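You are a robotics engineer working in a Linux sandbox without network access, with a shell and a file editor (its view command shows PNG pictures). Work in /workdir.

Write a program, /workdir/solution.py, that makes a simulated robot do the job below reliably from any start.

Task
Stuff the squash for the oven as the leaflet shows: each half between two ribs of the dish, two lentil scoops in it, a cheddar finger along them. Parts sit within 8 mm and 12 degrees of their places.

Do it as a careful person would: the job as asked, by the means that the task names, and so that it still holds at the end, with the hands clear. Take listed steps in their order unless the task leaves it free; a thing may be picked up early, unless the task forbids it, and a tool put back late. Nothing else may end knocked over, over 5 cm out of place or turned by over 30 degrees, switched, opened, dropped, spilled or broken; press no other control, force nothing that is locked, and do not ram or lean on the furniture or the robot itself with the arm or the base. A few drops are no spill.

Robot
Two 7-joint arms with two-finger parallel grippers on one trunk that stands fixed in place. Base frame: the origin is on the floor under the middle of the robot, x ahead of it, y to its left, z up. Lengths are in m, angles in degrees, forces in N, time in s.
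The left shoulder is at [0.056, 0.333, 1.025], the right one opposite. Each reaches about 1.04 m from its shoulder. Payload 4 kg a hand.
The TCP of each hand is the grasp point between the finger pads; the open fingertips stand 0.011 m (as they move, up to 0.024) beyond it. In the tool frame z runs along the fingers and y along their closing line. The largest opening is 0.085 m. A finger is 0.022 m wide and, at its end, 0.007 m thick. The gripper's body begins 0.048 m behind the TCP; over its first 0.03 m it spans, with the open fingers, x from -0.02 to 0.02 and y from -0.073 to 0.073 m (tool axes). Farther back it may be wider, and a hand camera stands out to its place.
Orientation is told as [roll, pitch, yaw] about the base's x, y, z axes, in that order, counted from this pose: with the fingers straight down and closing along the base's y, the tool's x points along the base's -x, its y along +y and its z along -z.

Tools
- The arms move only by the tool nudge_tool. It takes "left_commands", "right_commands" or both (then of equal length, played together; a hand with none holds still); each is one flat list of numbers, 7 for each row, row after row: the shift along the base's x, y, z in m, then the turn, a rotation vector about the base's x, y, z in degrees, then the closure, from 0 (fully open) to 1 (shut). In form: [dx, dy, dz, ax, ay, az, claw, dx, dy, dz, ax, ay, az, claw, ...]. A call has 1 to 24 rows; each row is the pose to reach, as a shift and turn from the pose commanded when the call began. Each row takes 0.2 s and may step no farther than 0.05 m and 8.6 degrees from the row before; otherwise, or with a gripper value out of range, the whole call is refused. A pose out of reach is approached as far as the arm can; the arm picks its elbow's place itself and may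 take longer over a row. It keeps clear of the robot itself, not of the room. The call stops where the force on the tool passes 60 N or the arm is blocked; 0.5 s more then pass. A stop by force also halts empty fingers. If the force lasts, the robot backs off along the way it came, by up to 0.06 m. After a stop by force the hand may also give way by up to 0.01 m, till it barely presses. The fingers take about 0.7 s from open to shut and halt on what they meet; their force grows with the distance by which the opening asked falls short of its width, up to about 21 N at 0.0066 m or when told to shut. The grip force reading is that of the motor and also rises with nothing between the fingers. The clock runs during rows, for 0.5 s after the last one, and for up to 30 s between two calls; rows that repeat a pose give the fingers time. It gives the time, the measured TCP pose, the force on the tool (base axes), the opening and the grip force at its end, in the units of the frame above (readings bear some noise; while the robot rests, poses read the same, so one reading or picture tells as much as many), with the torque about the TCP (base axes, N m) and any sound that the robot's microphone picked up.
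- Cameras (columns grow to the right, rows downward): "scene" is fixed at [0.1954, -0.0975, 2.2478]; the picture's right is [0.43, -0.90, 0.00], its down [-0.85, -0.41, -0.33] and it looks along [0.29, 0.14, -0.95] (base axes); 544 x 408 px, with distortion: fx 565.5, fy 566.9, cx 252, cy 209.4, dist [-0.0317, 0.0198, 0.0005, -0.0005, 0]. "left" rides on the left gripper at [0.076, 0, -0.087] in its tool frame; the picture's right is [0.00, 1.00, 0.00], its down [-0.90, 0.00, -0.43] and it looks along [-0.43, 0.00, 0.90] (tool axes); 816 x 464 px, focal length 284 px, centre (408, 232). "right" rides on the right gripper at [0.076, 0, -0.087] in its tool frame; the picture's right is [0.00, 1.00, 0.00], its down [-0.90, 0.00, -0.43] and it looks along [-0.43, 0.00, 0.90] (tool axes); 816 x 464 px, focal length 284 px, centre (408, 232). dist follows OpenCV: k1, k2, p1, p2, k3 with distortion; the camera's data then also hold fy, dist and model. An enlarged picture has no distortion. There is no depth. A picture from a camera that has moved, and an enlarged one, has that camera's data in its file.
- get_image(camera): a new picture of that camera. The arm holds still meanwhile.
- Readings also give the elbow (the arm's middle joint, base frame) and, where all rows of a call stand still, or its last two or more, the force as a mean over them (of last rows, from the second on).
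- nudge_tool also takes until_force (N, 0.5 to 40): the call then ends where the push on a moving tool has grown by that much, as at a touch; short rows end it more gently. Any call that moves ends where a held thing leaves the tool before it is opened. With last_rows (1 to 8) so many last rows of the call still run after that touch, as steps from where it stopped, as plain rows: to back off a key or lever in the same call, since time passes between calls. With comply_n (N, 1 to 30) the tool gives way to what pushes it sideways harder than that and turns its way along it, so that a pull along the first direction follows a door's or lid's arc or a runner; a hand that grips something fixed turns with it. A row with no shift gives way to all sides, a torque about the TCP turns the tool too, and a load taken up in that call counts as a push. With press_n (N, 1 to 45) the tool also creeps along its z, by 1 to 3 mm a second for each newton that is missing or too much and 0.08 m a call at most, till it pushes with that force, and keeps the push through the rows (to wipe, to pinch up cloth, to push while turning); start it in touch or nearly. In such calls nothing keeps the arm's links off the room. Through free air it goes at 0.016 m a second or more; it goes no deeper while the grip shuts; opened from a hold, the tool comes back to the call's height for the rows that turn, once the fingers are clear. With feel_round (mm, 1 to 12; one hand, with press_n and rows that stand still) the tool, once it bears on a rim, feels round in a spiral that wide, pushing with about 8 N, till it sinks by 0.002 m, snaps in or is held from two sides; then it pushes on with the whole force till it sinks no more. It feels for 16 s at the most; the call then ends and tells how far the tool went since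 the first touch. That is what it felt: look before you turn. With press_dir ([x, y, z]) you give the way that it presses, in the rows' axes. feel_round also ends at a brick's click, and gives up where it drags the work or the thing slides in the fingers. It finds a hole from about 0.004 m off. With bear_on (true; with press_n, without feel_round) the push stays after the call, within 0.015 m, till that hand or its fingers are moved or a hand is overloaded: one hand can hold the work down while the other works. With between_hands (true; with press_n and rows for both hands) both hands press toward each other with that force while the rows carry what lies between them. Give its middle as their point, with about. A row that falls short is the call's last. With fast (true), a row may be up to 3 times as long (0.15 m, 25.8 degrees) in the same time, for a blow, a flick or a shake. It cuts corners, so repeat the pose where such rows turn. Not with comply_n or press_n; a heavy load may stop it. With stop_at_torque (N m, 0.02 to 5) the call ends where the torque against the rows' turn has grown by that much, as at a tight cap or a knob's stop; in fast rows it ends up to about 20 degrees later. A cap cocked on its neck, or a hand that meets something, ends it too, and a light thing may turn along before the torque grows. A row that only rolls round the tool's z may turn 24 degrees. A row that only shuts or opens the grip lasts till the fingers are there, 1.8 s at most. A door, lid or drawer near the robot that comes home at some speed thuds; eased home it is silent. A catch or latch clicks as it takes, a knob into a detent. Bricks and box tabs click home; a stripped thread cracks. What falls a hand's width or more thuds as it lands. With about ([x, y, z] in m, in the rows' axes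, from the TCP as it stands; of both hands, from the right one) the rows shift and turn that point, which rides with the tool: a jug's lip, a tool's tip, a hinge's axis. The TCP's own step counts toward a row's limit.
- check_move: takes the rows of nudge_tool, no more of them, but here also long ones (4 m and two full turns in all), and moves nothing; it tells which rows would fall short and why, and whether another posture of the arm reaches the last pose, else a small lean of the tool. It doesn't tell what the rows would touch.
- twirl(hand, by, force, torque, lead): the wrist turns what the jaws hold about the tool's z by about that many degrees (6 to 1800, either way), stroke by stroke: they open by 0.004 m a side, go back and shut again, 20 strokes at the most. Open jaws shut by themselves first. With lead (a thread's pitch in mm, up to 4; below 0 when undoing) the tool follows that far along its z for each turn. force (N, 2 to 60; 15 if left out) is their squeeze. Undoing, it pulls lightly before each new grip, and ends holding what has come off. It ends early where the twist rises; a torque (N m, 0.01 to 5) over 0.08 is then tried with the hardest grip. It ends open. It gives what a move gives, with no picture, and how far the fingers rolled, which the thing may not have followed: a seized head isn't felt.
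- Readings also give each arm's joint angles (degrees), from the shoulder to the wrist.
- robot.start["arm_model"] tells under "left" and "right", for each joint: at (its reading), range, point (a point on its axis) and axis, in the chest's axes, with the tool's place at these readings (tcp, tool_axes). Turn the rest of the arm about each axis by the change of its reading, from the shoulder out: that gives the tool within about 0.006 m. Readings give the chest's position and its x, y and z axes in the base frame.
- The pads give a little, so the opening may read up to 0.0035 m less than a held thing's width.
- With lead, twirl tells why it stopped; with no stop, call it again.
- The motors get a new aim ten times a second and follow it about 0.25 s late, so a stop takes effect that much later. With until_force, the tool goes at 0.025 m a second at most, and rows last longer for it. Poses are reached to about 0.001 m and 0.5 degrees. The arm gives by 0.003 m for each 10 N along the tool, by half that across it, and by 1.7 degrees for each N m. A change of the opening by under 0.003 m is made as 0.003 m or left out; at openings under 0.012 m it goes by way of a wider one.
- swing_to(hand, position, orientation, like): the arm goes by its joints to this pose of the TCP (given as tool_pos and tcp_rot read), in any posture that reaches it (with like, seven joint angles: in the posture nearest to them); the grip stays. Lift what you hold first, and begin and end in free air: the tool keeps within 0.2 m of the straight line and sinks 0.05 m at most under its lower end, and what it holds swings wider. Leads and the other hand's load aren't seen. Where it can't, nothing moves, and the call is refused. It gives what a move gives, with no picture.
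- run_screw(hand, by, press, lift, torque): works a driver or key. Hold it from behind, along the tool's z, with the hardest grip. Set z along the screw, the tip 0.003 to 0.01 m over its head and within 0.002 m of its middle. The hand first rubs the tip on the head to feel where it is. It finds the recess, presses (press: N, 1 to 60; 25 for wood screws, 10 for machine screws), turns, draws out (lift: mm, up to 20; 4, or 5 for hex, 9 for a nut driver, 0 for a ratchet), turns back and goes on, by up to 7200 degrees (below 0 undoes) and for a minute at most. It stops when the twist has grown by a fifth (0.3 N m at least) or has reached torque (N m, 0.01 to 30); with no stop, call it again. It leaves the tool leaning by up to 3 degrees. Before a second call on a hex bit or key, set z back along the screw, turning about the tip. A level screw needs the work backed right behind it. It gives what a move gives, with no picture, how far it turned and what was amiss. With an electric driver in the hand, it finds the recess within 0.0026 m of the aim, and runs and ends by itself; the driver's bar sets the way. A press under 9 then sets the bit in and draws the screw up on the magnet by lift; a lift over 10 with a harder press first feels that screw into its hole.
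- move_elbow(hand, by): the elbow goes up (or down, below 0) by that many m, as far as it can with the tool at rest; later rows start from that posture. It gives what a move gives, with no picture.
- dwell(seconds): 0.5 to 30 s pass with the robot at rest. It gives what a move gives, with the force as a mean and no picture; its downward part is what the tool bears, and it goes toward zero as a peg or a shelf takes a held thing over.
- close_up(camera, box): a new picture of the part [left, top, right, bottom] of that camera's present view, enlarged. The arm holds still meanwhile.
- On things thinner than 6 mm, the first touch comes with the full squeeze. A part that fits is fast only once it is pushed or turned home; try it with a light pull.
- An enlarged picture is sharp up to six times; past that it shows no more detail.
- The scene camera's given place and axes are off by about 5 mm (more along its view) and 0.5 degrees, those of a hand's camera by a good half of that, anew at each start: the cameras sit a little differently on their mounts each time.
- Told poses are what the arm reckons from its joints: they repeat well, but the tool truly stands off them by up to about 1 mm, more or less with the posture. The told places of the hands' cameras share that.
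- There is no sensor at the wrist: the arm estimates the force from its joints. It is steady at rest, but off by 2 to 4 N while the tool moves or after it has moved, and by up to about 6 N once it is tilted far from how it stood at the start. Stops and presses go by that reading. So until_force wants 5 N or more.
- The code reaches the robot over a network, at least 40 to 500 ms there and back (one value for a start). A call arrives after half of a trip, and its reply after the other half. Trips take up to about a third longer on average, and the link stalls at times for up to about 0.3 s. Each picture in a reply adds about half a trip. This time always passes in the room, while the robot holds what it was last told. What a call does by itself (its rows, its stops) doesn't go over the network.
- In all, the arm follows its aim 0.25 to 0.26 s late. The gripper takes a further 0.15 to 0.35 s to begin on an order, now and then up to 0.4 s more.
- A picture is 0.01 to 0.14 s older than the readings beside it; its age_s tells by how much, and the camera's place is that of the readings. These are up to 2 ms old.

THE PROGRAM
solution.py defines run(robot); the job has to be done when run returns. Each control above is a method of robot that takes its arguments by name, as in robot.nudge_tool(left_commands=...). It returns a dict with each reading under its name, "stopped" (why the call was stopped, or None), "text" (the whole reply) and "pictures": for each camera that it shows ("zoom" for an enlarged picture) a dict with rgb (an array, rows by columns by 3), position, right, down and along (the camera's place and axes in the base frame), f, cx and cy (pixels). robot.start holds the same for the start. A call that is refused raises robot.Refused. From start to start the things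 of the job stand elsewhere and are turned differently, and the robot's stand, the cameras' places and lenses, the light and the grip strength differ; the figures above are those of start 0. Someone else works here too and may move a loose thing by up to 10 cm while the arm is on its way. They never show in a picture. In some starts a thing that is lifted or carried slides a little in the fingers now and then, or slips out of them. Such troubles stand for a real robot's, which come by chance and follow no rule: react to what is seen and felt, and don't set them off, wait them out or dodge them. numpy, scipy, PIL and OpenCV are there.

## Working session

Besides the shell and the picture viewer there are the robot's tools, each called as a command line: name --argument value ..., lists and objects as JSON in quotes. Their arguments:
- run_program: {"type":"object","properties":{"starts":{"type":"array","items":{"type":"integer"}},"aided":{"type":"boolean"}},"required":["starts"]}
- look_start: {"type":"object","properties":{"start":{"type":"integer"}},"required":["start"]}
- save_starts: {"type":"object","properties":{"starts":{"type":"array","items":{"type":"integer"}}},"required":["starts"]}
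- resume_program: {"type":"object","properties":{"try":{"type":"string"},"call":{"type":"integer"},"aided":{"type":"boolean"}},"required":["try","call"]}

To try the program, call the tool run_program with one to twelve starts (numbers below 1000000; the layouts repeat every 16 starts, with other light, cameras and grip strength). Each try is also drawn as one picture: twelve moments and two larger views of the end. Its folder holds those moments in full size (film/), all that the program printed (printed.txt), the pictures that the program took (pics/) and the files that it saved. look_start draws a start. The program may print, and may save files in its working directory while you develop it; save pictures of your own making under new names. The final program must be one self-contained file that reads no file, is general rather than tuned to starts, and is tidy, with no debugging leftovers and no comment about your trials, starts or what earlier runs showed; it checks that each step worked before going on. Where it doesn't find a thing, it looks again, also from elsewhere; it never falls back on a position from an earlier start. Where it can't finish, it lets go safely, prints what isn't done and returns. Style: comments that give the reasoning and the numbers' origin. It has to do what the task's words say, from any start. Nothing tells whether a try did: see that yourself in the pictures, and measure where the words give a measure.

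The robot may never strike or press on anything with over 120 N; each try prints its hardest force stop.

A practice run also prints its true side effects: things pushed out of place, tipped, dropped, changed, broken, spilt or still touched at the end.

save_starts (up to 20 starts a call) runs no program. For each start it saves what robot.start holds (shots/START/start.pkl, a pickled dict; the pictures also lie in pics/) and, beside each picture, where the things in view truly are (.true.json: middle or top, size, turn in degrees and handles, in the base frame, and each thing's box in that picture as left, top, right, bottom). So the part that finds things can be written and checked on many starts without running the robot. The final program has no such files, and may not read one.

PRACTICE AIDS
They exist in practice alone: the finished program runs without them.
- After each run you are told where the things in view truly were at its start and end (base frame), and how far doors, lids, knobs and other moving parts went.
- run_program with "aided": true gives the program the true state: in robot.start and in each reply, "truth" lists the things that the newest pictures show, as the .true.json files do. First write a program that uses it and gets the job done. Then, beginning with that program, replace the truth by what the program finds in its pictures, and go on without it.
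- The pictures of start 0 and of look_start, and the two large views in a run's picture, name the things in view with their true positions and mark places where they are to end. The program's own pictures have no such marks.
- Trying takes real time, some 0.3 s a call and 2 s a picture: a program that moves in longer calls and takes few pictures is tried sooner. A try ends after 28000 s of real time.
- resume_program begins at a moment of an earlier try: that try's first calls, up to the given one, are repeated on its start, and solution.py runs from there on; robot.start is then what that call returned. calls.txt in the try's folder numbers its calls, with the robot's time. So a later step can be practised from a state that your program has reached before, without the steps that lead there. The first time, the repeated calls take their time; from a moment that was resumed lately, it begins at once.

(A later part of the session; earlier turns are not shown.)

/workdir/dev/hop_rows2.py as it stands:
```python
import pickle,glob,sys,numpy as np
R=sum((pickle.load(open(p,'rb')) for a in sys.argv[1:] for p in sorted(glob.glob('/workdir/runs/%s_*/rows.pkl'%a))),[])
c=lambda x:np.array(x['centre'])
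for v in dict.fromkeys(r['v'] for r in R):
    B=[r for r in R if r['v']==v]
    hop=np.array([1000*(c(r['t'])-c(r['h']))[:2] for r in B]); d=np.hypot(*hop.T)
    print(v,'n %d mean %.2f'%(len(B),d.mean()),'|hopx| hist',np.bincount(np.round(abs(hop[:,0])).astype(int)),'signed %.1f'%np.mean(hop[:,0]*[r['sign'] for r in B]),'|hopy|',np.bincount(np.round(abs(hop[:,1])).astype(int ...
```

run_program --starts '[8300,8905,6707,6808]' --aided true

```text
start 8300: the program ran to its end; ended at 2372 s after 1204 calls; force stops 0; side effects: none; picture: runs/049_start8300/film.png
truly, at the start (base frame, m): hollow squash half middle [0.662, 0.305, 0.775], turned -90.0 degrees; lentil stuffing scoop middle [0.697, -0.245, 0.773], turned -90.0 degrees; lentil stuffing scoop middle [0.622, -0.245, 0.773], turned -90.0 degrees; cheddar finger middle [0.552, 0.275, 0.765], turned 0.0 degrees; hollow squash half middle [0.662, 0.222, 0.775], turned -90.0 degrees; lentil stuffing scoop middle [0.697, -0.315, 0.773], turned -90.0 degrees; lentil stuffing scoop middle [0.613, -0.305, 0.773], turned 131.0 degrees; cheddar finger middle [0.552, 0.16, 0.765], turned 0.0 degrees; hollow squash half middle [0.662, 0.139, 0.775], turned -90.0 degrees; lentil stuffing scoop middle [0.697, -0.385, 0.773], turned -90.0 degrees; lentil stuffing scoop middle [0.622, -0.385, 0.773], turned -90.0 degrees; cheddar finger middle [0.552, -0.315, 0.765], turned 0.0 degrees; ribbed oven dish middle [0.644, -0.05, 0.773], turned -90.0 degrees; walnut carving board middle [0.622, -0.05, 0.755], turned -90.0 degrees; squash leaflet middle [0.885, -0.231, 0.883], turned -91.0 degrees
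truly, at the end (base frame, m): hollow squash half middle [0.642, 0.031, 0.78], turned -90.0 degrees; lentil stuffing scoop middle [0.697, -0.245, 0.773], turned -90.0 degrees; lentil stuffing scoop middle [0.622, -0.245, 0.773], turned -90.0 degrees; cheddar finger middle [0.552, 0.275, 0.765], turned 0.0 degrees; hollow squash half middle [0.643, -0.05, 0.78], turned -90.0 degrees; lentil stuffing scoop middle [0.655, -0.354, 0.775], turned -96.0 degrees; lentil stuffing scoop middle [0.613, -0.305, 0.773], turned 131.0 degrees; cheddar finger middle [0.552, 0.16, 0.765], turned 0.0 degrees; hollow squash half middle [0.642, -0.132, 0.78], turned -90.0 degrees; lentil stuffing scoop middle [0.654, -0.284, 0.775], turned -116.0 degrees; lentil stuffing scoop middle [0.652, -0.13, 0.79], turned -45.0 degrees; cheddar finger middle [0.552, -0.315, 0.765], turned 0.0 degrees; ribbed oven dish middle [0.644, -0.05, 0.773], turned -90.0 degrees; walnut carving board middle [0.622, -0.05, 0.755], turned -90.0 degrees; squash leaflet middle [0.885, -0.231, 0.883], turned -91.0 degrees; cream side plate middle [0.658, 0.532, 0.76], turned -5.0 degrees
30 drops

start 8905: the program ran to its end; ended at 2439 s after 1314 calls; force stops 0; side effects: none; picture: runs/049_start8905/film.png
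truly, at the start (base frame, m): hollow squash half middle [0.662, 0.405, 0.775], turned -90.0 degrees; lentil stuffing scoop middle [0.689, -0.152, 0.773], turned 116.0 degrees; lentil stuffing scoop middle [0.633, -0.157, 0.773], turned -67.0 degrees; cheddar finger middle [0.552, 0.375, 0.765], turned 0.0 degrees; hollow squash half middle [0.662, 0.322, 0.775], turned -90.0 degrees; lentil stuffing scoop middle [0.697, -0.215, 0.773], turned -90.0 degrees; lentil stuffing scoop middle [0.635, -0.21, 0.773], turned -7.0 degrees; cheddar finger middle [0.566, 0.244, 0.765], turned -10.0 degrees; hollow squash half middle [0.662, 0.239, 0.775], turned -90.0 degrees; lentil stuffing scoop middle [0.697, -0.285, 0.773], turned -90.0 degrees; lentil stuffing scoop middle [0.622, -0.285, 0.773], turned -90.0 degrees; cheddar finger middle [0.552, -0.215, 0.765], turned 0.0 degrees; ribbed oven dish middle [0.644, 0.05, 0.773], turned -90.0 degrees; walnut carving board middle [0.622, 0.05, 0.755], turned -90.0 degrees; cream side plate middle [0.651, 0.631, 0.76], turned 16.0 degrees; dinner fork middle [0.855, 0.217, 0.772], turned 19.0 degrees
truly, at the end (base frame, m): hollow squash half middle [0.643, 0.132, 0.78], turned -90.0 degrees; lentil stuffing scoop middle [0.654, -0.031, 0.79], turned -14.0 degrees; lentil stuffing scoop middle [0.622, -0.143, 0.775], turned 103.0 degrees; cheddar finger middle [0.552, 0.375, 0.765], turned 0.0 degrees; hollow squash half middle [0.643, 0.049, 0.78], turned -90.0 degrees; lentil stuffing scoop middle [0.697, -0.215, 0.773], turned -90.0 degrees; lentil stuffing scoop middle [0.635, -0.21, 0.773], turned -7.0 degrees; cheddar finger middle [0.566, 0.244, 0.765], turned -10.0 degrees; hollow squash half middle [0.643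, -0.032, 0.78], turned -90.0 degrees; lentil stuffing scoop middle [0.697, -0.285, 0.773], turned -90.0 degrees; lentil stuffing scoop middle [0.577, -0.143, 0.775], turned -88.0 degrees; cheddar finger middle [0.552, -0.216, 0.765], turned 0.0 degrees; ribbed oven dish middle [0.644, 0.05, 0.773], turned -90.0 degrees; walnut carving board middle [0.622, 0.05, 0.755], turned -90.0 degrees; squash leaflet middle [0.886, -0.144, 0.883], turned -91.0 degrees; cream side plate middle [0.651, 0.631, 0.76], turned 16.0 degrees
66 drops

start 6707: the program ran to its end; ended at 2600 s after 1484 calls; force stops 0; side effects: none; picture: runs/049_start6707/film.png
truly, at the start (base frame, m): hollow squash half middle [0.612, 0.355, 0.775], turned -90.0 degrees; lentil stuffing scoop middle [0.647, -0.195, 0.773], turned -90.0 degrees; lentil stuffing scoop middle [0.572, -0.195, 0.773], turned -90.0 degrees; cheddar finger middle [0.485, 0.319, 0.765], turned -4.0 degrees; hollow squash half middle [0.612, 0.272, 0.775], turned -90.0 degrees; lentil stuffing scoop middle [0.647, -0.265, 0.773], turned -90.0 degrees; lentil stuffing scoop middle [0.572, -0.265, 0.773], turned -90.0 degrees; cheddar finger middle [0.49, 0.22, 0.765], turned -38.0 degrees; hollow squash half middle [0.612, 0.189, 0.775], turned -90.0 degrees; lentil stuffing scoop middle [0.647, -0.335, 0.773], turned -90.0 degrees; lentil stuffing scoop middle [0.561, -0.326, 0.773], turned 115.0 degrees; cheddar finger middle [0.5, -0.278, 0.765], turned 167.0 degrees; walnut carving board middle [0.572, 0.0, 0.755], turned -90.0 degrees; ribbed oven dish middle [0.594, 0.0, 0.773], turned -90.0 degrees
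truly, at the end (base frame, m): hollow squash half middle [0.593, 0.082, 0.78], turned -90.0 degrees; lentil stuffing scoop middle [0.647, -0.195, 0.773], turned -90.0 degrees; lentil stuffing scoop middle [0.572, -0.195, 0.773], turned -90.0 degrees; cheddar finger middle [0.485, 0.319, 0.765], turned -4.0 degrees; hollow squash half middle [0.592, 0.003, 0.78], turned -91.0 degrees; lentil stuffing scoop middle [0.647, -0.265, 0.773], turned -90.0 degrees; lentil stuffing scoop middle [0.572, -0.265, 0.773], turned -90.0 degrees; cheddar finger middle [0.49, 0.22, 0.765], turned -38.0 degrees; hollow squash half middle [0.593, -0.082, 0.78], turned -90.0 degrees; lentil stuffing scoop middle [0.576, -0.081, 0.79], turned -104.0 degrees; lentil stuffing scoop middle [0.612, 0.003, 0.79], turned 98.0 degrees; cheddar finger middle [0.5, -0.278, 0.765], turned 167.0 degrees; ribbed oven dish middle [0.594, 0.0, 0.773], turned -90.0 degrees; walnut carving board middle [0.572, 0.0, 0.755], turned -90.0 degrees; dinner fork middle [0.805, 0.167, 0.772], turned 19.0 degrees; squash leaflet middle [0.826, -0.194, 0.883], turned -93.0 degrees
126 drops

start 6808: the program ran to its end; ended at 2284 s after 1128 calls; force stops 0; side effects: none; picture: runs/049_start6808/film.png
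truly, at the start (base frame, m): hollow squash half middle [0.662, 0.405, 0.775], turned -90.0 degrees; lentil stuffing scoop middle [0.697, -0.145, 0.773], turned -90.0 degrees; lentil stuffing scoop middle [0.622, -0.145, 0.773], turned -90.0 degrees; cheddar finger middle [0.537, 0.359, 0.765], turned 56.0 degrees; hollow squash half middle [0.662, 0.322, 0.775], turned -90.0 degrees; lentil stuffing scoop middle [0.684, -0.215, 0.773], turned -159.0 degrees; lentil stuffing scoop middle [0.622, -0.215, 0.773], turned -90.0 degrees; cheddar finger middle [0.552, 0.26, 0.765], turned 0.0 degrees; hollow squash half middle [0.662, 0.239, 0.775], turned -90.0 degrees; lentil stuffing scoop middle [0.697, -0.285, 0.773], turned -90.0 degrees; lentil stuffing scoop middle [0.622, -0.285, 0.773], turned -90.0 degrees; cheddar finger middle [0.552, -0.215, 0.765], turned 0.0 degrees; walnut carving board middle [0.622, 0.05, 0.755], turned -90.0 degrees; ribbed oven dish middle [0.644, 0.05, 0.773], turned -90.0 degrees
truly, at the end (base frame, m): hollow squash half middle [0.643, 0.132, 0.78], turned -90.0 degrees; lentil stuffing scoop middle [0.697, -0.145, 0.773], turned -90.0 degrees; lentil stuffing scoop middle [0.622, -0.145, 0.773], turned -90.0 degrees; cheddar finger middle [0.537, 0.359, 0.765], turned 56.0 degrees; hollow squash half middle [0.643, 0.051, 0.78], turned -90.0 degrees; lentil stuffing scoop middle [0.581, -0.137, 0.775], turned -179.0 degrees; lentil stuffing scoop middle [0.622, -0.215, 0.773], turned -90.0 degrees; cheddar finger middle [0.552, 0.26, 0.765], turned 0.0 degrees; hollow squash half middle [0.643, -0.031, 0.78], turned -91.0 degrees; lentil stuffing scoop middle [0.636, -0.034, 0.79], turned -82.0 degrees; lentil stuffing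 scoop middle [0.641, -0.276, 0.775], turned 2.0 degrees; cheddar finger middle [0.552, -0.215, 0.765], turned 0.0 degrees; walnut carving board middle [0.622, 0.05, 0.755], turned -90.0 degrees; ribbed oven dish middle [0.644, 0.05, 0.773], turned -90.0 degrees; squash leaflet middle [0.867, -0.116, 0.883], turned -88.0 degrees; cream side plate middle [0.649, 0.607, 0.76], turned -22.0 degrees
48 drops
```

```bash
cd /workdir && cp dev/main.py solution.py; python3 dev/hop_rows2.py 049
```

```text
(16, 0) n 45 mean 2.72 |hopx| hist [14 11 14  1  0  0  0  0  1  2  1  0  1] signed 0.7 |hopy| [13 14 13  5] tilted [59, 88] half moved 2
(13, 0) n 45 mean 2.25 |hopx| hist [14 15  4  6  4  1  0  0  1] signed -0.4 |hopy| [11 16 14  4] tilted [] half moved 0
(10, 0) n 45 mean 2.18 |hopx| hist [17 14  6  2  3  3] signed -0.2 |hopy| [11 13 12  9] tilted [] half moved 1
(7, 0) n 45 mean 1.87 |hopx| hist [20 18  5  2] signed 0.1 |hopy| [13 12 11  6  3] tilted [] half moved 0
(16, 6) n 45 mean 6.05 |hopx| hist [6 3 5 3 2 4 3 1 6 5 1 1 3 0 1 1] signed -5.6 |hopy| [ 9 17 14  5] tilted [88, 101, 88, 57] half moved 4
(16, 12) n 45 mean 10.26 |hopx| hist [ 0  0  1  4  1  0  1 11  1  1  6  8  3  0  0  0  1  2  0  2  2  1] signed -9.9 |hopy| [ 5 21 11  8] tilted [] half moved 2
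```

```bash
cd /workdir && md5sum solution.py dev/main.py dev/main_v5e.py && wc -l solution.py && ls && ls dev && cat dev/seq.py
```

```text
8c2eba622e65d605f524a1bfbe07d504  solution.py
8c2eba622e65d605f524a1bfbe07d504  dev/main.py
8c2eba622e65d605f524a1bfbe07d504  dev/main_v5e.py
1060 solution.py
dev
pics
runs
shots
solution.py
start0
cheese.py
data.py
doubt.py
drop.py
e1.py
e2.py
e3.py
e4.py
e5.py
ev.py
ex.py
fake.py
gf.py
ghost.py
glare.py
hop.py
hop2.py
hop_exp.py
hop_exp2.py
hop_rows.py
hop_rows2.py
inward.py
jl.py
lg.sh
light.py
log.py
main.py
main_v1.py
main_v2.py
main_v2b.py
main_v3a.py
main_v3b.py
main_v3c.py
main_v4a.py
main_v4b.py
main_v4c.py
main_v5a.py
main_v5b.py
main_v5c.py
main_v5d.py
main_v5e.py
mc.py
mot.py
moved.py
per.py
per_old.py
pl.py
px.py
px2.py
replay.py
rp.py
scatter.py
seq.py
show.py
slips.py
srch.py
stress.py
surveys.py
t1.py
t2.py
t3.py
t4.py
tiltstat.py
unaided.py
util.py
verdict.py
wall_exp.py
wall_only.py
wedge.py
import sys,glob,cv2,numpy as np
ims=[]
for a in sys.argv[2:]:
    st,ns=a.split(':')
    for n in ns.split(','):
        f=glob.glob('/workdir/runs/%s_start%s/pics/%03d_*.png'%(sys.argv[1],st,int(n)))[0]
        im=cv2.imread(f)[:400,150:670]; im=cv2.resize(im,(390,300),interpolation=cv2.INTER_AREA); cv2.putText(im,'%s:%s'%(st,n),(5,20),0,0.6,(255,0,255),2); ims.append(im)
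while len(ims)%4: ims.append(ims[0]*0)
cv2.imwrite('/tmp/a.png',np.vstack([np.hstack(ims[i:i+4]) for i in range(0,len(ims),4)]))
```

```bash
cd /workdir && sed -n 1,420p solution.py
```

```text
"""Stuff three squash halves in the leaflet's order: the halves go between the ribs of the
dish, then two lentil scoops into each, then a cheddar finger along each pair.

Everything is found with the hand cameras. A colour map per kind of thing gives rough places,
and the outline of a small 3-D model is then drawn onto the picture's edges. Each part is looked
at before it is gripped, while it is held over its place, and after it is let go. Whenever a
look disagrees with the plan, the whole board is surveyed anew and the work goes on from what
is really there. A part that lies askew is first laid on the free board, right way up.

Lengths are in m and angles in degrees, in the base frame unless told otherwise.
"""
from dataclasses import dataclass, replace
from functools import lru_cache, partial
from itertools import combinations, product

import cv2
import numpy as np
from scipy.spatial.transform import Rotation as Rot

UP = np.array([0.0, 0.0, 1.0])


def turn(degrees, axis='z'):
    return Rot.from_euler(axis, degrees, degrees=True)


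def fold(degrees):
    """The angle within +-90: every thing here looks the same after half a turn."""
    return (degrees + 90) % 180 - 90


def ramp(value, low, high):
    """A soft threshold that goes from 0 at low to 1 at high."""
    return np.clip((value - low) / (high - low), 0, 1)


# ------------------------------------------------------------------------------- the things

def oval(a, b, z, power=2.0):
    """A level ring with half axes a and b; a power over 2 makes its ends blunter."""
    t = np.linspace(0, 2 * np.pi, 48, endpoint=False)
    r = (abs(np.cos(t)) ** power + abs(np.sin(t)) ** power) ** (-1 / power)
    return np.c_[a * r * np.cos(t), b * r * np.sin(t), np.full(len(t), z)]


def oblong(a, b, z, corner):
    """A level ring with half sides a and b and rounded corners."""
    t = np.radians([90 * quarter + d for quarter in range(4) for d in (1, 23, 45, 67, 89)])
    c, s = np.cos(t), np.sin(t)
    return np.c_[np.sign(c) * (a - corner) + corner * c, np.sign(s) * (b - corner) + corner * s,
                 np.full(len(t), z)]


@dataclass(eq=False)
class Hold:
    """A way to take a thing between the pads. Heights count from its underside."""
    width: float            # between the pads
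    waist: float            # the height at which they bear on it
    low: float              # the height down to which the fingers reach
    leans: tuple            # leans of the fingers from the vertical, the best first
    spare: float = 0.014    # how much wider they open for it, where there is room
    side: float = 0.0       # for a hold by a wall: how far that is from the thing's middle line


@dataclass(eq=False)
class Kind:
    """A kind of thing. Heights count from its underside."""
    name: str
    bodies: list            # convex bodies, each a list of rings with the widest one first
    height: float = 0.0
    footprint: tuple = ()   # half length, half width, corner radius
    hollow: tuple = ()      # the same for the room inside it, and the height of its floor
    count: int = 0          # how many the leaflet calls for
    seat: float = 0.0       # its underside above the board, once it is in its place
    holds: tuple = ()       # how it can be gripped
    rolls: tuple = ()       # how it may lie after a fall: turns about its x

    def __post_init__(self):
        self.ring = self.bodies[0][0] - self.height / 2 * UP
        self.clouds = [np.concatenate(rings) - self.height / 2 * UP for rings in self.bodies]


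# The sizes are measured in the hand cameras' pictures, the widths with the gripper. In its
# place each thing has its x pointing away from the robot.
DISH = Kind('dish', [[oblong(0.0845, 0.1355, 0.026, 0.017)]], 0.026,
            footprint=(0.085, 0.137, 0.018), hollow=(0.077, 0.129, 0.010, 0.005))
# A half is gripped at its rim, with the fingers ending above the 6 mm ribs. A lean of 30 makes
# the hand's camera look straight down and keeps the wrist within reach at the far slot. With
# room on one side only, it hangs by that wall: its weight needs 0.012 of it between the pads.
HALF = Kind('squash half',
            [[oval(a, b, z, 2.7) for a, b, z in ((0.0615, 0.027, 0.031), (0.0615, 0.0272, 0.022),
                                                 (0.053, 0.019, 0.010), (0.042, 0.011, 0))]], 0.031,
            footprint=(0.0625, 0.028, 0.026), hollow=(0.038, 0.018, 0.017, 0.014), count=3, seat=0.005,
            holds=(Hold(0.056, 0.0255, 0.012, (30, 38, 20)),
                   *(Hold(0.0088, 0.0255, 0.0185, (10, 20, 30), 0.024, side) for side in (0.023, -0.023))),
            rolls=(0, 25, -25, 55, -55))
# A scoop is a dome on a flat base.
SCOOP = Kind('lentil scoop',
             [[oval(r, r, z) for r, z in ((0.0162, 0.013), (0.0132, 0), (0.0152, 0.003), (0.016, 0.007),
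                                          (0.0157, 0.018), (0.0144, 0.022), (0.0115, 0.0253), (0.008, 0.027))]],
             0.027, footprint=(0.016, 0.016, 0.016), count=6, seat=0.017,
             holds=(Hold(0.0307, 0.0135, 0.004, (30, 38, 20)),), rolls=(45, 90, 135))
# The cheddar is so flat that only steep fingers get a good part of their pads onto it.
CHEDDAR = Kind('cheddar finger', [[oblong(0.0348, 0.0138, z, 0.001) for z in (0.010, 0)]], 0.010,
               footprint=(0.035, 0.014, 0.001), count=3, seat=0.044,
               holds=(Hold(0.0283, 0.005, 0.0012, (10, 18, 26, 34)),), rolls=(0, 45, -45, 90))
# The two pads of the open gripper in the tool frame, by which a hand's camera is calibrated.
PADS = Kind('pads', [[oblong(0.011, 0.0188, side * y, 0.003)[:, [0, 2, 1]] + [0, 0, 0.011 - 0.0188]
                      for y in (0.0425, 0.0445)] for side in (1, -1)])

PARTS = (HALF, SCOOP, CHEDDAR)    # in the leaflet's order
SLOTS = (-0.0825, 0.0, 0.0825)    # the middles between the pairs of ribs, along the dish
# Along a half. The leaflet has them at 0.0175; a scoop may hop as it lands, and a little farther
# out is safer, since the end of the hollow stops it on that side.
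SCOOP_SPOTS = (-0.018, 0.019)
ASKEW = 9                         # a tilt or turn from here on is put right; the task allows 12


@dataclass(eq=False)
class Thing:
    """A thing, or a place for one. pos is its middle."""
    kind: Kind
    pos: np.ndarray
    rot: Rot
    seen: float = 0.0       # the share of its outline that was in view
    match: float = 0.0      # the share of that which lay on an edge of the right colour
    snug: float = 0.0       # a finer measure of the same, to choose between two poses
    slant: float = np.inf   # of the steepest view of it (see View.slant)

    @property
    def yaw(self):
        x = self.rot.apply([1, 0, 0])
        return fold(np.degrees(np.arctan2(x[1], x[0])))

    @property
    def tilt(self):
        return np.degrees(np.arccos(np.clip(self.rot.apply(UP)[2], -1, 1)))

    @property
    def points(self):
        return self.at(self.kind.clouds[0])

    @property
    def top(self):
        return self.points[:, 2].max()

    @property
    def bottom(self):
        return self.pos[2] - self.kind.height / 2 if self.kind is DISH else self.points[:, 2].min()

    def at(self, points):
        return self.pos + self.rot.apply(points)

    def local(self, points):
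        return turn(-self.yaw).apply(points - self.pos)

    def off(self, other):
        return np.linalg.norm((self.pos - other.pos)[:2])

    def outside(self, points, shape=None):
        """How far the points lie outside its footprint, seen from above."""
        a, b, corner = shape or self.kind.footprint
        q = abs(self.local(points)[..., :2]) - [a - corner, b - corner]
        return np.linalg.norm(np.maximum(q, 0), axis=-1) + np.minimum(q.max(-1), 0) - corner

    def surface(self, points, margin):
        """The height of its surface under each point, were it wider by margin all round."""
        height = np.where(self.outside(points) < margin, self.top, 0)
        if self.kind.hollow and self.tilt < ASKEW:
            *shape, floor = self.kind.hollow
            height[self.outside(points, shape) < -margin] = self.bottom + floor
        return height


# ------------------------------------------------------------------------------ the gripper

FULL_OPENING = 0.085
CAMERA = np.array([0.076, 0, -0.087])                # its told place in the tool frame
DOWN = Rot.from_matrix(np.diag([-1.0, 1.0, -1.0]))   # the tool's axes at roll = pitch = yaw = 0


def attitude(heading, lean):
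    """The fingers point down and, by lean, toward the heading; the camera is on that side."""
    return turn(heading + 180) * turn(lean, 'y') * DOWN


def finger_tip(gap):
    """How far the tips stand beyond the TCP: they swing on links, from the told 0.011 to 0.024."""
    return 0.011 + np.sqrt(0.0575 ** 2 - (0.037 - (FULL_OPENING - gap) / 2) ** 2) - 0.044


def grip_point(waist, level, heading, lean, gap):
    """The TCP that puts the lowest corner of the leaning pads at this level, and the waist
    of a thing in the middle of the wedge that opens above that corner."""
    side = -1 if lean < 0 else 1
    corner = attitude(heading, lean).apply([-0.011 * side, 0, finger_tip(gap)])
    ahead = min((max(waist[2] - level, 0) + 0.005) / np.tan(np.radians(45 + abs(lean))), 0.01)
    return np.r_[waist[:2], level] - turn(heading).apply([side * ahead, 0, 0]) - corner


def gripper_blocks(gap):
    """Convex blocks round the pads, links and palm, from the told sizes and the camera's view."""
    g, t = gap / 2, finger_tip(gap)
    pad = [(0.011, g, t), (0.011, g + 0.007, t), (0.011, g, t - 0.038), (0.011, g + 0.013, t - 0.038),
           (0.008, g + 0.011, t - 0.008)]
    link = [(0.019, g + 0.001, t - 0.046), (0.012, g + 0.02, t - 0.036), (0.018, g + 0.04, t - 0.066),
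            (0.02, 0.07, -0.085), (0.02, 0.008, -0.085)]
    palm = [(0.022, 0, -0.054), (0.022, 0.035, -0.054), (0.038, 0, -0.08), (0.038, 0.045, -0.08)]
    return [np.array([(sx * x, sy * y, z) for x, y, z in block for sx in (1, -1)])
            for block in (pad, link, palm) for sy in (1, -1)]


@lru_cache
def gripper_points(*gaps):
    """Points on the fingers at these openings, and round the camera, to check clearances with."""
    fingers = [a + share * (b - a) for gap in gaps for block in gripper_blocks(gap)[:4]
               for a, b in combinations(block, 2) for share in (0, 0.25, 0.5, 0.75, 1)]
    return np.unique(np.round(fingers + [CAMERA + [0.02, y, 0] for y in (-0.03, 0.03)], 5), axis=0)


# ----------------------------------------------------------------------------------- seeing

def white_of(rgb):
    """The colour of the white tablecloth: of the bright, greyish pixels it is the bluest."""
    px = cv2.GaussianBlur(rgb.astype(np.float32), (0, 0), 1.5).reshape(-1, 3)
    high, low = px.max(1), px.min(1)
    px = px[(high < 245) & (high > 100) & (low > 0.7 * high)]
    if len(px) < 500:
        return np.full(3, 190.0)
    blue = px[:, 2] / px[:, 1]
    cloth = px[(blue >= np.percentile(blue, 70)) & (px[:, 1] >= np.percentile(px[:, 1], 30))]
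    return np.median(cloth / cloth[:, 1:2], 0) * np.percentile(px[:, 1], 75)


class View:
    """A picture with its camera, and for each kind a map of how well the colour suits it."""

    def __init__(self, picture, origin, white, blocks=()):
        self.origin = origin
        self.axes = np.array([picture['right'], picture['down'], picture['along']], float)
        self.f = picture['f']
        self.centre = np.array([picture['cx'], picture['cy']]) - 0.5
        self.rgb = cv2.GaussianBlur(picture['rgb'].astype(np.float32), (0, 0), 0.9) / np.float32(white)
        # With the cloth as white, the parts differ in hue (0 red, 1 yellow) and in richness:
        # lentils are red-brown and richer than the walnut, squash is rich yellow, cheddar pale
        # yellow, and the dish is a slightly green grey. The limits lie between their colours.
        r, g, b = np.moveaxis(self.rgb, -1, 0)
        chroma = r - b
        hue = (g - b + 0.03) / np.maximum(chroma, 0.02)
        rich = chroma + chroma / np.maximum(r, 0.02)
        coloured, yellow = ramp(chroma, 0.10, 0.20), ramp(hue, 0.52, 0.60)
        matt = rich + 0.25 * ramp(g, 0.85, 1.1)   # sheen and clipping make the brightest yellow too pale
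        pale = ramp(matt, 0.42, 0.52) * ramp(matt, 1.2, 1.0)
        cheese = ramp(chroma, 0.09, 0.16) * ramp(hue + 0.3 * rich, 0.89, 0.99) * pale
        greenish = ramp(1 - (r + b) / (2 * g + 0.001), -0.025, 0.02)
        self.maps = {
            HALF: coloured * yellow * ramp(hue, 0.95, 0.87) * ramp(rich, 0.85, 1.1),
            SCOOP: coloured * (1 - yellow) * ramp(hue, 0.22, 0.30) * ramp(rich - 3 * hue, -0.8, -0.55),
            # The blurred edge of a half is pale yellow too, but thin.
            CHEDDAR: cv2.morphologyEx(cheese, cv2.MORPH_OPEN, np.ones((3, 3), np.uint8)),
            DISH: greenish * ramp(g, 0.3, 0.45) * ramp(chroma, 0.3, 0.2),
            PADS: ramp(chroma, 0.2, 0.12) * ramp(g, 0.42, 0.28),
        }
        self.clear = np.ones(r.shape, np.float32)   # 0 where the gripper hides the room
        for block in blocks:
            cv2.fillConvexPoly(self.clear, cv2.convexHull(self.project(block).astype(np.int32)), 0)

    def slant(self, thing):
        """The tangent of the ray's angle from the vertical: the sideways error per error in height."""
        ray = thing.pos - self.origin
        return np.linalg.norm(ray[:2]) / max(-ray[2], 0.001)

    def depth(self, points):
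        return np.maximum((points - self.origin) @ self.axes[2], 0.005)

    def project(self, points):
        return self.centre + self.f * ((points - self.origin) @ self.axes[:2].T) / self.depth(points)[..., None]

    def plan(self, image, middle, extent, cell):
        """The image redrawn as a ground plan at the height of middle, with the x and y of its cells."""
        xs, ys = (m + np.arange(-e, e, cell) for m, e in zip(middle, extent))
        grid = np.stack(np.meshgrid(xs, ys, [middle[2]], indexing='ij'), -1)[:, :, 0]
        return sample(image, self.project(grid)), xs, ys

    def smooth(self, scoop):
        """Whether a scoop shows its base. Glinting lentils make the blue of its dome vary by 0.2
        or so at their own scale (1 to 3 mm), the bare base by a third of that."""
        patch = self.plan(self.rgb[..., 2], scoop.pos + 0.012 * UP, (0.012, 0.012), 0.0005)[0]
        grain = abs(patch - cv2.GaussianBlur(patch, (0, 0), 2.5))[6:-6, 6:-6]
        return np.percentile(grain, 80) < 0.115 * patch.mean()


def sample(image, uv):
    uv = uv.astype(np.float32)
    return cv2.remap(image, uv[..., 0], uv[..., 1], cv2.INTER_LINEAR)


def outline(view, points, count=90):
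    """Evenly spread spots on a convex body's outline, with their outward normals in the picture."""
    uv = view.project(points)
    loop = cv2.convexHull(uv.astype(np.float32), returnPoints=False).ravel()
    loop = np.r_[loop, loop[0]]
    steps = np.diff(uv[loop], axis=0)
    lengths = np.linalg.norm(steps, axis=1) + 1e-9
    way = np.r_[0, np.cumsum(lengths)]
    marks = (np.arange(count) + 0.5) * way[-1] / count
    side = np.searchsorted(way, marks) - 1
    share = ((marks - way[side]) / lengths[side])[:, None]
    spots = points[loop[side]] * (1 - share) + points[loop[side + 1]] * share
    return spots, steps[side][:, ::-1] * [1, -1] / lengths[side, None]


def edges(view, kind, points, reach):
    """Seek the true edge across the outline, within reach: where the kind's colour ends and the
    picture changes most sharply. Gives for each spot its place, the direction that moves it
    outward, how far out the edge lies, how sure that is, whether it is in view, and a pixel's size.
    """
    spots, normals = outline(view, points)
    pixel = view.depth(spots) / view.f
    span = np.clip(reach / pixel.mean(), 2, 40)
    offsets = np.arange(-int(2 * span) - 6, int(2 * span) + 7) * 0.5   # half pixels, 3 px to spare
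    middle = len(offsets) // 2
    uv = view.project(spots)[:, None] + offsets[:, None] * normals[:, None]
    own, rgb, clear = sample(view.maps[kind], uv), sample(view.rgb, uv), sample(view.clear, uv)
    step = (own[:, :-12] + own[:, 2:-10] - own[:, 10:-2] - own[:, 12:]) / 2 * clear[:, :-12] * clear[:, 12:]
    sharp = np.linalg.norm(rgb[:, 5:-7] - rgb[:, 7:-5], axis=2)
    offsets = offsets[6:-6]
    score = np.maximum(step, 0) * sharp * np.exp(-0.5 * (offsets / span) ** 2)
    best = score.argmax(1)
    near = (abs(offsets - offsets[best, None]) < 1.1) * score ** 2
    miss = (near @ offsets) / (near.sum(1) + 1e-12) * pixel
    weight = ramp(step[np.arange(len(best)), best], 0.15, 0.6)
    ray = (uv[:, middle] - view.centre) / view.f
    push = np.c_[normals, -(normals * ray).sum(1)] @ view.axes
    return spots, push, miss, weight, clear[:, middle - 6:middle + 7].min(1) > 0.5, pixel


def fit(start, views, height=0.0003, tilt=0.1, spin=30, reach=0.008):
    """Move a thing until its outline lies on the edges in these views, by robust least squares.
    height, tilt and spin tell how far it may well be from the start; by default it lies level.
    """
    thing = replace(start)
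    stiffness = 1 / np.r_[0.03, 0.03, height, np.radians([tilt, tilt, spin])] ** 2
    for reach in np.geomspace(reach, 0.002, 6):
        found = [edges(view, thing.kind, thing.at(cloud), reach) for view in views for cloud in thing.kind.clouds]
        spots, push, miss, weight, visible, pixel = (np.concatenate(part) for part in zip(*found))
        rows = np.c_[push, np.cross(spots - thing.pos, push)]
        moved = np.r_[thing.pos - start.pos, (thing.rot * start.rot.inv()).as_rotvec()]
        change = np.zeros(6)
        for _ in range(3):
            w = weight / (1 + ((miss - rows @ change) / (0.35 * reach)) ** 2) / (2 * pixel) ** 2
            change = np.linalg.solve((rows.T * w) @ rows + np.diag(stiffness), (rows.T * w) @ miss - stiffness * moved)
        thing.pos, thing.rot = thing.pos + change[:3], Rot.from_rotvec(change[3:]) * thing.rot
    miss, weight = abs(miss - rows @ change), weight * visible / max(visible.sum(), 1)
    thing.seen = visible.mean()
    thing.match = weight @ (miss < 0.001 + 0.7 * pixel)   # the models are good to about 1 mm
    thing.snug = weight @ np.exp(-0.5 * (miss / 0.0008) ** 2)
    thing.slant = min(view.slant(thing) for view in views)
    return thing


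def fit_freely(start, views):
    """The fit for a thing that may lie at any height and tilt."""
    return fit(fit(start, views, height=0.02, tilt=20, reach=0.015), views, height=0.02, tilt=20)


def candidates(view, kind, middle, extent, yaws, cell=0.002):
    """Rough places for a level thing at the height of middle: where a ground plan has the kind's
    colour in a band just inside its widest ring, but not in a band just outside."""
    plan, xs, ys = view.plan(view.maps[kind] * view.clear, middle + kind.ring[0, 2] * UP, extent, cell)
    radius = int(np.linalg.norm(kind.ring[:, :2], axis=1).max() / cell) + 6
    disc = cv2.getStructuringElement(cv2.MORPH_ELLIPSE, (9, 9))
    scores = []
    for yaw in yaws:
        body = np.zeros((2 * radius + 1,) * 2, np.uint8)
        corners = turn(yaw).apply(kind.ring)[:, 1::-1] / cell + radius
        cv2.fillConvexPoly(body, np.round(corners * 16).astype(np.int32), 1, shift=4)
        inner, outer = body - cv2.erode(body, disc), cv2.dilate(body, disc) - body
        template = np.float32(inner / inner.sum() - outer / outer.sum())
        scores.append(cv2.filter2D(plan, -1, template, borderType=cv2.BORDER_CONSTANT))
    best, which = np.max(scores, 0), np.argmax(scores, 0)
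    found = []
    while best.max() > 0.35 and len(found) < 12:   # a third of the band lets half-hidden things pass
        i, j = np.unravel_index(best.argmax(), best.shape)
        found.append(Thing(kind, np.array([xs[i], ys[j], middle[2]]), turn(yaws[which[i, j]])))
        cv2.circle(best, (int(j), int(i)), int(1.5 * min(kind.footprint[:2]) / cell), 0, -1)
    return found


def distinct(things):
    """The things without those that repeat an earlier one."""
    kept = []
    for thing in things:
        if not any(other.kind is thing.kind and other.outside(thing.pos) < 0.004 for other in kept):
            kept.append(thing)
    return kept


class Scene:
    """What is known of the board and the things on it."""

    def __init__(self):
        self.level, self.levels = 0.76, []   # the board's top: a table's usual height until it is measured
        self.dish = None
        self.area = None                     # the dish as first seen: it marks the middle of the board
        self.things = []
        self.passed = []                     # parts that a look from all round found well placed

    def locate_dish(self, view):
        found = [fit(self.dish, [view], height=0.01)] if self.dish else []
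        if not found or found[0].match < 0.75:
            # Sought over all of the table that the arms reach.
            middle = np.array([0.66, view.origin[1], self.level + DISH.height / 2])
            guesses = candidates(view, DISH, middle, [0.26, 0.5], np.arange(-90, 90, 4))
            found += [fit(guess, [view], height=0.01, reach=0.012) for guess in guesses[:3]]
        found = [dish for dish in found
                 if dish.match > 0.55 and dish.seen > 0.3 and abs(dish.bottom - self.level) < 0.03]
        if not found:
            return False
        dish = max(found, key=lambda dish: dish.match * dish.seen)
```

```bash
cd /workdir && sed -n 420,760p solution.py
```

```text
        dish = max(found, key=lambda dish: dish.match * dish.seen)
        if self.dish is None:
            self.area, self.level = dish, dish.bottom
        dish.pos[2] = self.level + DISH.height / 2
        # What is in it goes along, whether it was moved or the other camera sees it some mm elsewhere.
        for thing in filter(self.in_dish, {*self.things, *self.passed}):
            swing = turn(fold(dish.yaw - self.dish.yaw))
            spot = dish.pos + swing.apply(thing.pos - self.dish.pos)
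            thing.pos, thing.rot = np.r_[spot[:2], thing.pos[2]], swing * thing.rot
        self.dish = dish
        return True

    def in_dish(self, thing):
        return self.dish.outside(thing.pos) < 0

    def of(self, kind):
        return [thing for thing in self.things if thing.kind is kind]

    def covered(self, thing):
        return thing.kind is SCOOP and any(
            cheddar.outside(thing.pos) < 0.008 and cheddar.top > thing.top for cheddar in self.of(CHEDDAR))

    def resting(self, kind, spot, yaw, inside):
        """A thing that lies level at this spot, on the board or on its seat in the dish."""
        return Thing(kind, np.r_[spot[:2], self.level + inside * kind.seat + kind.height / 2], turn(yaw))

    def fit_level(self, guess, views):
        return fit(self.resting(guess.kind, guess.pos, guess.yaw, self.in_dish(guess)), views)

    def nested(self, thing):
        """Whether it is a scoop down in the hollow of a half in the dish."""
        return thing.kind is SCOOP and self.in_dish(thing) and any(
            half.outside(thing.pos, HALF.hollow[:3]) < 0 and thing.pos[2] < half.top for half in self.of(HALF))

    def possible(self, thing):
        """Nothing sinks or floats: it touches the board or, by the dish, lies at most on a stuffed
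        half. A fitted height may be 0.015 off."""
        lowest, highest = SCOOP.seat * self.nested(thing), 0.054 * (self.dish.outside(thing.pos) < 0.02)
        return lowest - 0.015 < thing.bottom - self.level < highest + 0.015

    def refine(self, guess, view):
        """The pose from one view. A free fit suits anything a little better, so it pays 0.2."""
        level = self.fit_level(guess, [view])
        if level.match > (0.55 if guess.kind is SCOOP else 0.8):   # shadow hides a scoop's edge in a half
            return level
        free = fit_freely(guess, [view])
        free.match -= 0.2
        return free if free.match > level.match and self.possible(free) else level

    def examine(self, guess, views):
        """The pose from several views, tried from each way that the thing may have fallen."""
        kind = guess.kind
        views = sorted(views, key=lambda view: view.slant(guess))[:4]
        views = views[:1] + [view for view in views[1:] if view.slant(guess) < 0.8]
        best = self.fit_level(guess, views)
        if best.match < 0.92:
            yaws = range(0, 360, 45) if kind is SCOOP else [guess.yaw]
            starts = [replace(guess, rot=turn(yaw) * turn(roll, 'x')) for yaw in yaws for roll in kind.rolls]
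            free = max((fit_freely(start, views) for start in starts), key=lambda thing: thing.snug)
            # Freedom alone gains up to a tenth. In a hollow it gains up to four tenths, since an
            # upright scoop with its shadow looks like one that leans (but not like one on its side).
            gain = 1.4 if self.nested(free) and abs(free.tilt - 90) > 33 else 1.2
            if free.snug > gain * best.snug and self.possible(free):
                best = free
        # A scoop that stands on an end has much the same outline either way up.
        if kind is SCOOP and abs(best.tilt - 90) > 55 and (best.tilt > 90) != views[0].smooth(best):
            best.rot = best.rot * turn(180, 'x')
        return best

    def guesses(self, kind, view):
        """Candidates on the 0.24 x 0.8 board and 0.1 round it, and in the dish."""
        yaws = [0] if kind is SCOOP else np.arange(-90, 90, 10)
        for inside, spot, extent in ((False, self.area.pos - [0.025, 0, 0], [0.195, 0.52]),
                                     (True, self.dish.pos, [0.18, 0.18])):
            for guess in candidates(view, kind, self.resting(kind, spot, 0, inside).pos, extent, yaws):
                if self.in_dish(guess) == inside and view.slant(guess) < 1:
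                    yield guess

    def update(self, view):
        """Take in a view. It overrules what is known of a thing only where it shows it about as steeply."""
        found = [self.refine(guess, view) for kind in PARTS for guess in self.guesses(kind, view)]
        # Out of the dish, nothing hides an outline, and the cloth and the leaflet bear look-alikes.
        found = [thing for thing in found if thing.seen > 0.45 and thing.match > (0.55 if self.in_dish(thing) else 0.7)]
        kept = []
        for thing in self.things:
            if self.covered(thing) or view.slant(thing) > np.clip(thing.slant, 0.35, 0.6):
                kept.append(thing)
                continue
            again = self.refine(thing, view)
            if again.seen < 0.45:
                kept.append(thing)
            elif again.match > 0.4:
                found.append(again)
        self.things = distinct(kept + sorted(found, key=lambda thing: -thing.match))

    def search(self, kind, views):
        """Try harder for a missing part: it may lie on its edge or lean on something."""
        for view in views:
            for guess in self.guesses(kind, view):
                if len(self.of(kind)) < kind.count and all(t.outside(guess.pos) > 0.004 for t in self.of(kind)):
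                    thing = self.examine(guess, views)
                    if thing.match > 0.55 and thing.seen > 0.45:
                        self.things = distinct(self.things + [thing])

    def places(self, kind):
        """Where this kind belongs. The filling goes by the halves as they really lie."""
        seats = [self.resting(HALF, self.dish.at([0, y, 0]), self.dish.yaw, True) for y in SLOTS]
        if kind is HALF:
            return seats
        halves = [self.occupant(seat) or seat for seat in seats]
        return [self.resting(kind, half.at([x, 0, 0]), half.yaw, True)
                for half in halves for x in (SCOOP_SPOTS if kind is SCOOP else (0,))]

    def trusted(self, thing):
        """Whether it was found well placed by a better look than a survey has of it: one from all
        round, or one before it was covered. A later look's error of 0.003 must not undo that."""
        return self.covered(thing) or any(old.kind is thing.kind and old.off(thing) < 0.003 for old in self.passed)

    def occupant(self, place):
        """The part that sits well in this place: the task's 8 mm less the error of a look."""
        limit = 0.007 if place.kind is SCOOP else 0.006
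        for thing in self.of(place.kind):
            aligned = thing.tilt < ASKEW and (thing.kind is SCOOP or abs(fold(thing.yaw - place.yaw)) < ASKEW)
            if aligned and thing.off(place) < limit or self.trusted(thing) and thing.off(place) < limit + 0.003:
                return thing
        return None

    def placed(self, kind):
        return [self.occupant(place) for place in self.places(kind)]

    def open_places(self, kind):
        return [place for place in self.places(kind) if self.occupant(place) is None]

    def stage(self):
        """The first kind in the leaflet's order that isn't all in place."""
        return next((kind for kind in PARTS if self.open_places(kind)), None)

    def lift(self, points, obstacles, margin):
        """By how much the points must rise to pass 0.001 over the obstacles, and over the leaflet,
        whose foot stands 0.12 behind the dish's middle and which leans back by over 30 degrees."""
        leaflet = self.level + (self.area.local(points)[:, 0] - 0.115) / 0.6
        surface = np.max([leaflet] + [obstacle.surface(points, margin) for obstacle in obstacles], 0)
        return max(0, (surface + 0.001 - points[:, 2]).max())


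# ----------------------------------------------------------------------------------- moving

class Hand:
    """One arm with its gripper and camera. Moves tell whether they arrived."""

    def __init__(self, robot, side):
        self.robot, self.side, self.reply = robot, side, robot.start
        self.sign = 1 if side == 'left' else -1
        self.opening, self.resting = FULL_OPENING, False
        self.mount, self.white = CAMERA, None

    def reading(self, name):
        return self.reply[f'{self.side}_{name}']

    @property
    def pos(self):
        return np.array(self.reading('tool_pos'), float)

    @property
    def rot(self):
        return Rot.from_euler('xyz', self.reading('tcp_rot'), degrees=True) * DOWN

    def play(self, poses, **options):
        for first in range(0, len(poses), 24):
            part = poses[first:first + 24]
            here, back = self.pos, self.rot.inv()
            rows = [float(value) for pos, rot in part for value in
                    (*(pos - here), *(rot * back).as_rotvec(degrees=True), 1 - self.opening / FULL_OPENING)]
            try:
                self.reply = self.robot.nudge_tool(**{f'{self.side}_commands': rows}, **options)
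            except self.robot.Refused as refusal:
                print(f'The {self.side} arm refused a move: {refusal}')
                return False
            pos, rot = part[-1]
            if (self.reply['stopped'] or np.linalg.norm(pos - self.pos) > 0.005
                    or np.degrees((rot * self.rot.inv()).magnitude()) > 3):
                return False
        return True

    def move(self, *waypoints, step=0.035, **options):
        """Straight lines in rows well within the allowed 0.05 and 8.6 degrees, and one to settle."""
        self.resting = False
        poses = [(self.pos, self.rot)]
        for pos, rot in waypoints:
            start, start_rot = poses[-1]
            shift, swing = np.asarray(pos) - start, (rot * start_rot.inv()).as_rotvec()
            count = int(np.ceil(max(np.linalg.norm(shift) / step, np.degrees(np.linalg.norm(swing)) / 5.5)))
            poses += [(start + shift * i / count, Rot.from_rotvec(swing * i / count) * start_rot)
                      for i in range(1, count + 1)]
        return self.play(poses[1:] + poses[-1:], **options)

    def rise(self, height, step=0.02):
        return self.pos[2] > height - 0.002 or self.move((np.r_[self.pos[:2], height], self.rot), step=step)

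    def travel(self, pos, rot, height, opening=None):
        """Up to the height, across and down. The fingers change only once they are clear."""
        if not self.rise(height):
            return False
        self.opening = opening or self.opening
        return self.move((np.r_[pos[:2], max(pos[2], height)], rot), (pos, rot))

    def lower(self, pos, rot):
        """Straight down, ending at a touch (8 N, twice the reading's error). Gives the way left."""
        if np.linalg.norm((pos - self.pos)[:2]) > 0.002:
            self.move((np.r_[pos[:2], max(pos[2], self.pos[2])], rot), step=0.01)
        self.move((pos, rot), step=0.005, until_force=8)
        return np.linalg.norm(pos - self.pos)

    def grip(self, opening):
        self.opening = min(opening, FULL_OPENING)
        return self.play([(self.pos, self.rot)] * 3)

    def holds(self):
        return self.reading('finger_force') > 0.8 and self.reading('finger_gap') > self.opening + 0.0004

    def take_hold(self, width):
        """Grip gently: 0.0066 under the width gives 21 N, so 0.0027 gives about 8. With less
        than 0.002 the gripper doesn't hold steady, so then it opens and tries narrower."""
        wide, ask = self.opening, width - 0.0027
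        for _ in range(4):
            self.grip(ask)
            gap = self.reading('finger_gap')
            if self.holds() and ask + 0.0017 < gap < width + 0.002:
                return True
            self.grip(wide)
            if gap > width:   # something else is between the fingers as well
                return False
            ask = gap - 0.0025
        return False

    def reaches(self, pos, rot):
        """By the arm model the wrist is 0.3095 behind the TCP, on 0.734 of arm from the shoulder."""
        return np.linalg.norm(pos - rot.apply([0, 0, 0.3095]) - [0.06, self.sign * 0.333, 1.025]) < 0.72

    def flip(self):
        """Half a turn, toward the middle of the last joint's range. The camera is then on the
        far side, where leaning the fingers outward makes it look straight down."""
        axis = self.robot.start['arm_model'][self.side]['axis'][6]
        quarter = turn(-90 * np.copysign(1, self.reading('joint angles')[6] * axis[2]))
        self.move((self.pos, quarter * self.rot), (self.pos, quarter * quarter * self.rot))

    def rest(self):
        """Out to its own side, clear of the other arm, and unwound if its joints have drifted."""
        if self.resting:
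            return
        pos, rot = np.array([0.5, self.sign * 0.55, 1.05]), attitude(0, 10)
        if not self.travel(pos, rot, 0.95, FULL_OPENING) or max(np.abs(self.reading('joint angles')[:5:2])) > 90:
            try:
                self.reply = self.robot.swing_to(
                    hand=self.side, position=pos.tolist(), like=[0, 30, 0, 90, 0, 50, 0],
                    orientation=(rot * DOWN.inv()).as_euler('xyz', degrees=True).tolist())
            except self.robot.Refused as refusal:
                print(f'The {self.side} arm refused to unwind: {refusal}')
        self.resting = True

    def picture(self):
        return self.robot.get_image(camera=self.side)['pictures'][self.side]

    def view(self, picture, masked=True):
        gap = min(self.reading('finger_gap'), FULL_OPENING)
        blocks = [self.pos + self.rot.apply(block) for block in gripper_blocks(gap)]
        return View(picture, self.pos + self.rot.apply(self.mount), self.white, blocks if masked else ())

    def look(self):
        return self.view(self.picture())

    def calibrate(self):
        """The camera sits some mm off its told place; where it sees the open pads tells by how much."""
        picture = self.picture()
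        self.white = white_of(picture['rgb'])
        view, pos, rot = self.view(picture, masked=False), self.pos, self.rot
        guesses = [Thing(PADS, pos + rot.apply([x, 0, z]), rot) for x in (-0.004, 0.004) for z in (-0.008, 0, 0.008)]
        pads = max((fit(guess, [view], height=0.03, spin=0.1) for guess in guesses), key=lambda thing: thing.match)
        pads = fit(pads, [view], height=0.03, spin=0.1, reach=0.002)
        error = rot.inv().apply(pads.pos - pos)
        if pads.match < 0.55 or np.linalg.norm(error) > 0.02:
            return False
        self.mount = self.mount - error
        return True


# --------------------------------------------------------------------------------- the work

LEANS = (-10, 0, 10, 20, 30, 38, 55)   # all at which palm and camera stay clear of the board
LET_GO = 0.009                         # how much wider the fingers open; more would hit a neighbour
ROUNDS = 30                            # surveys at most; four are needed when nothing goes amiss


@dataclass
class Grasp:
    hand: Hand
    hold: Hold
    heading: float
    lean: float
    end_lean: float       # the lean that brings the thing nearest to upright
    offset: np.ndarray    # the thing's middle in the tool frame
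    width: float
    opening: float
    direct: bool          # whether the part can go straight to its place in this grasp

    def pose(self, pos, heading=None):
        rot = attitude(self.heading if heading is None else heading, self.lean)
        return pos - rot.apply(self.offset), rot


class Cook:
    def __init__(self, robot):
        self.left, self.right = Hand(robot, 'left'), Hand(robot, 'right')
        self.hand = self.left
        self.scene = Scene()
        self.missed = []   # things with the grasp that failed on them, to try another next time

    @property
    def safe_height(self):
        """For the TCP: the fingertips then clear a stuffed half, 0.054 high, by 0.02."""
        return self.scene.level + 0.10

    def use(self, hand):
        """Only one arm is over the board at a time."""
        (self.right if hand is self.left else self.left).rest()
        self.hand = hand
        return hand

    def prepare(self):
        for hand in (self.right, self.left):
            hand.flip()
        for hand in (self.right, self.left):
            self.use(hand)
            # From here the camera sees the cloth and the dish, and the pads against the floor.
            for x, y in ((0.44, 0.0), (0.41, -0.06), (0.48, 0.05)):
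                hand.travel(np.array([x, hand.sign * y, 1.05]), attitude(0, 30), self.safe_height)
                if hand.calibrate():
                    break

    def look_down(self, hand, spot, height):
        """A view from right above the spot; at this lean the camera is 0.045 ahead of the TCP."""
```

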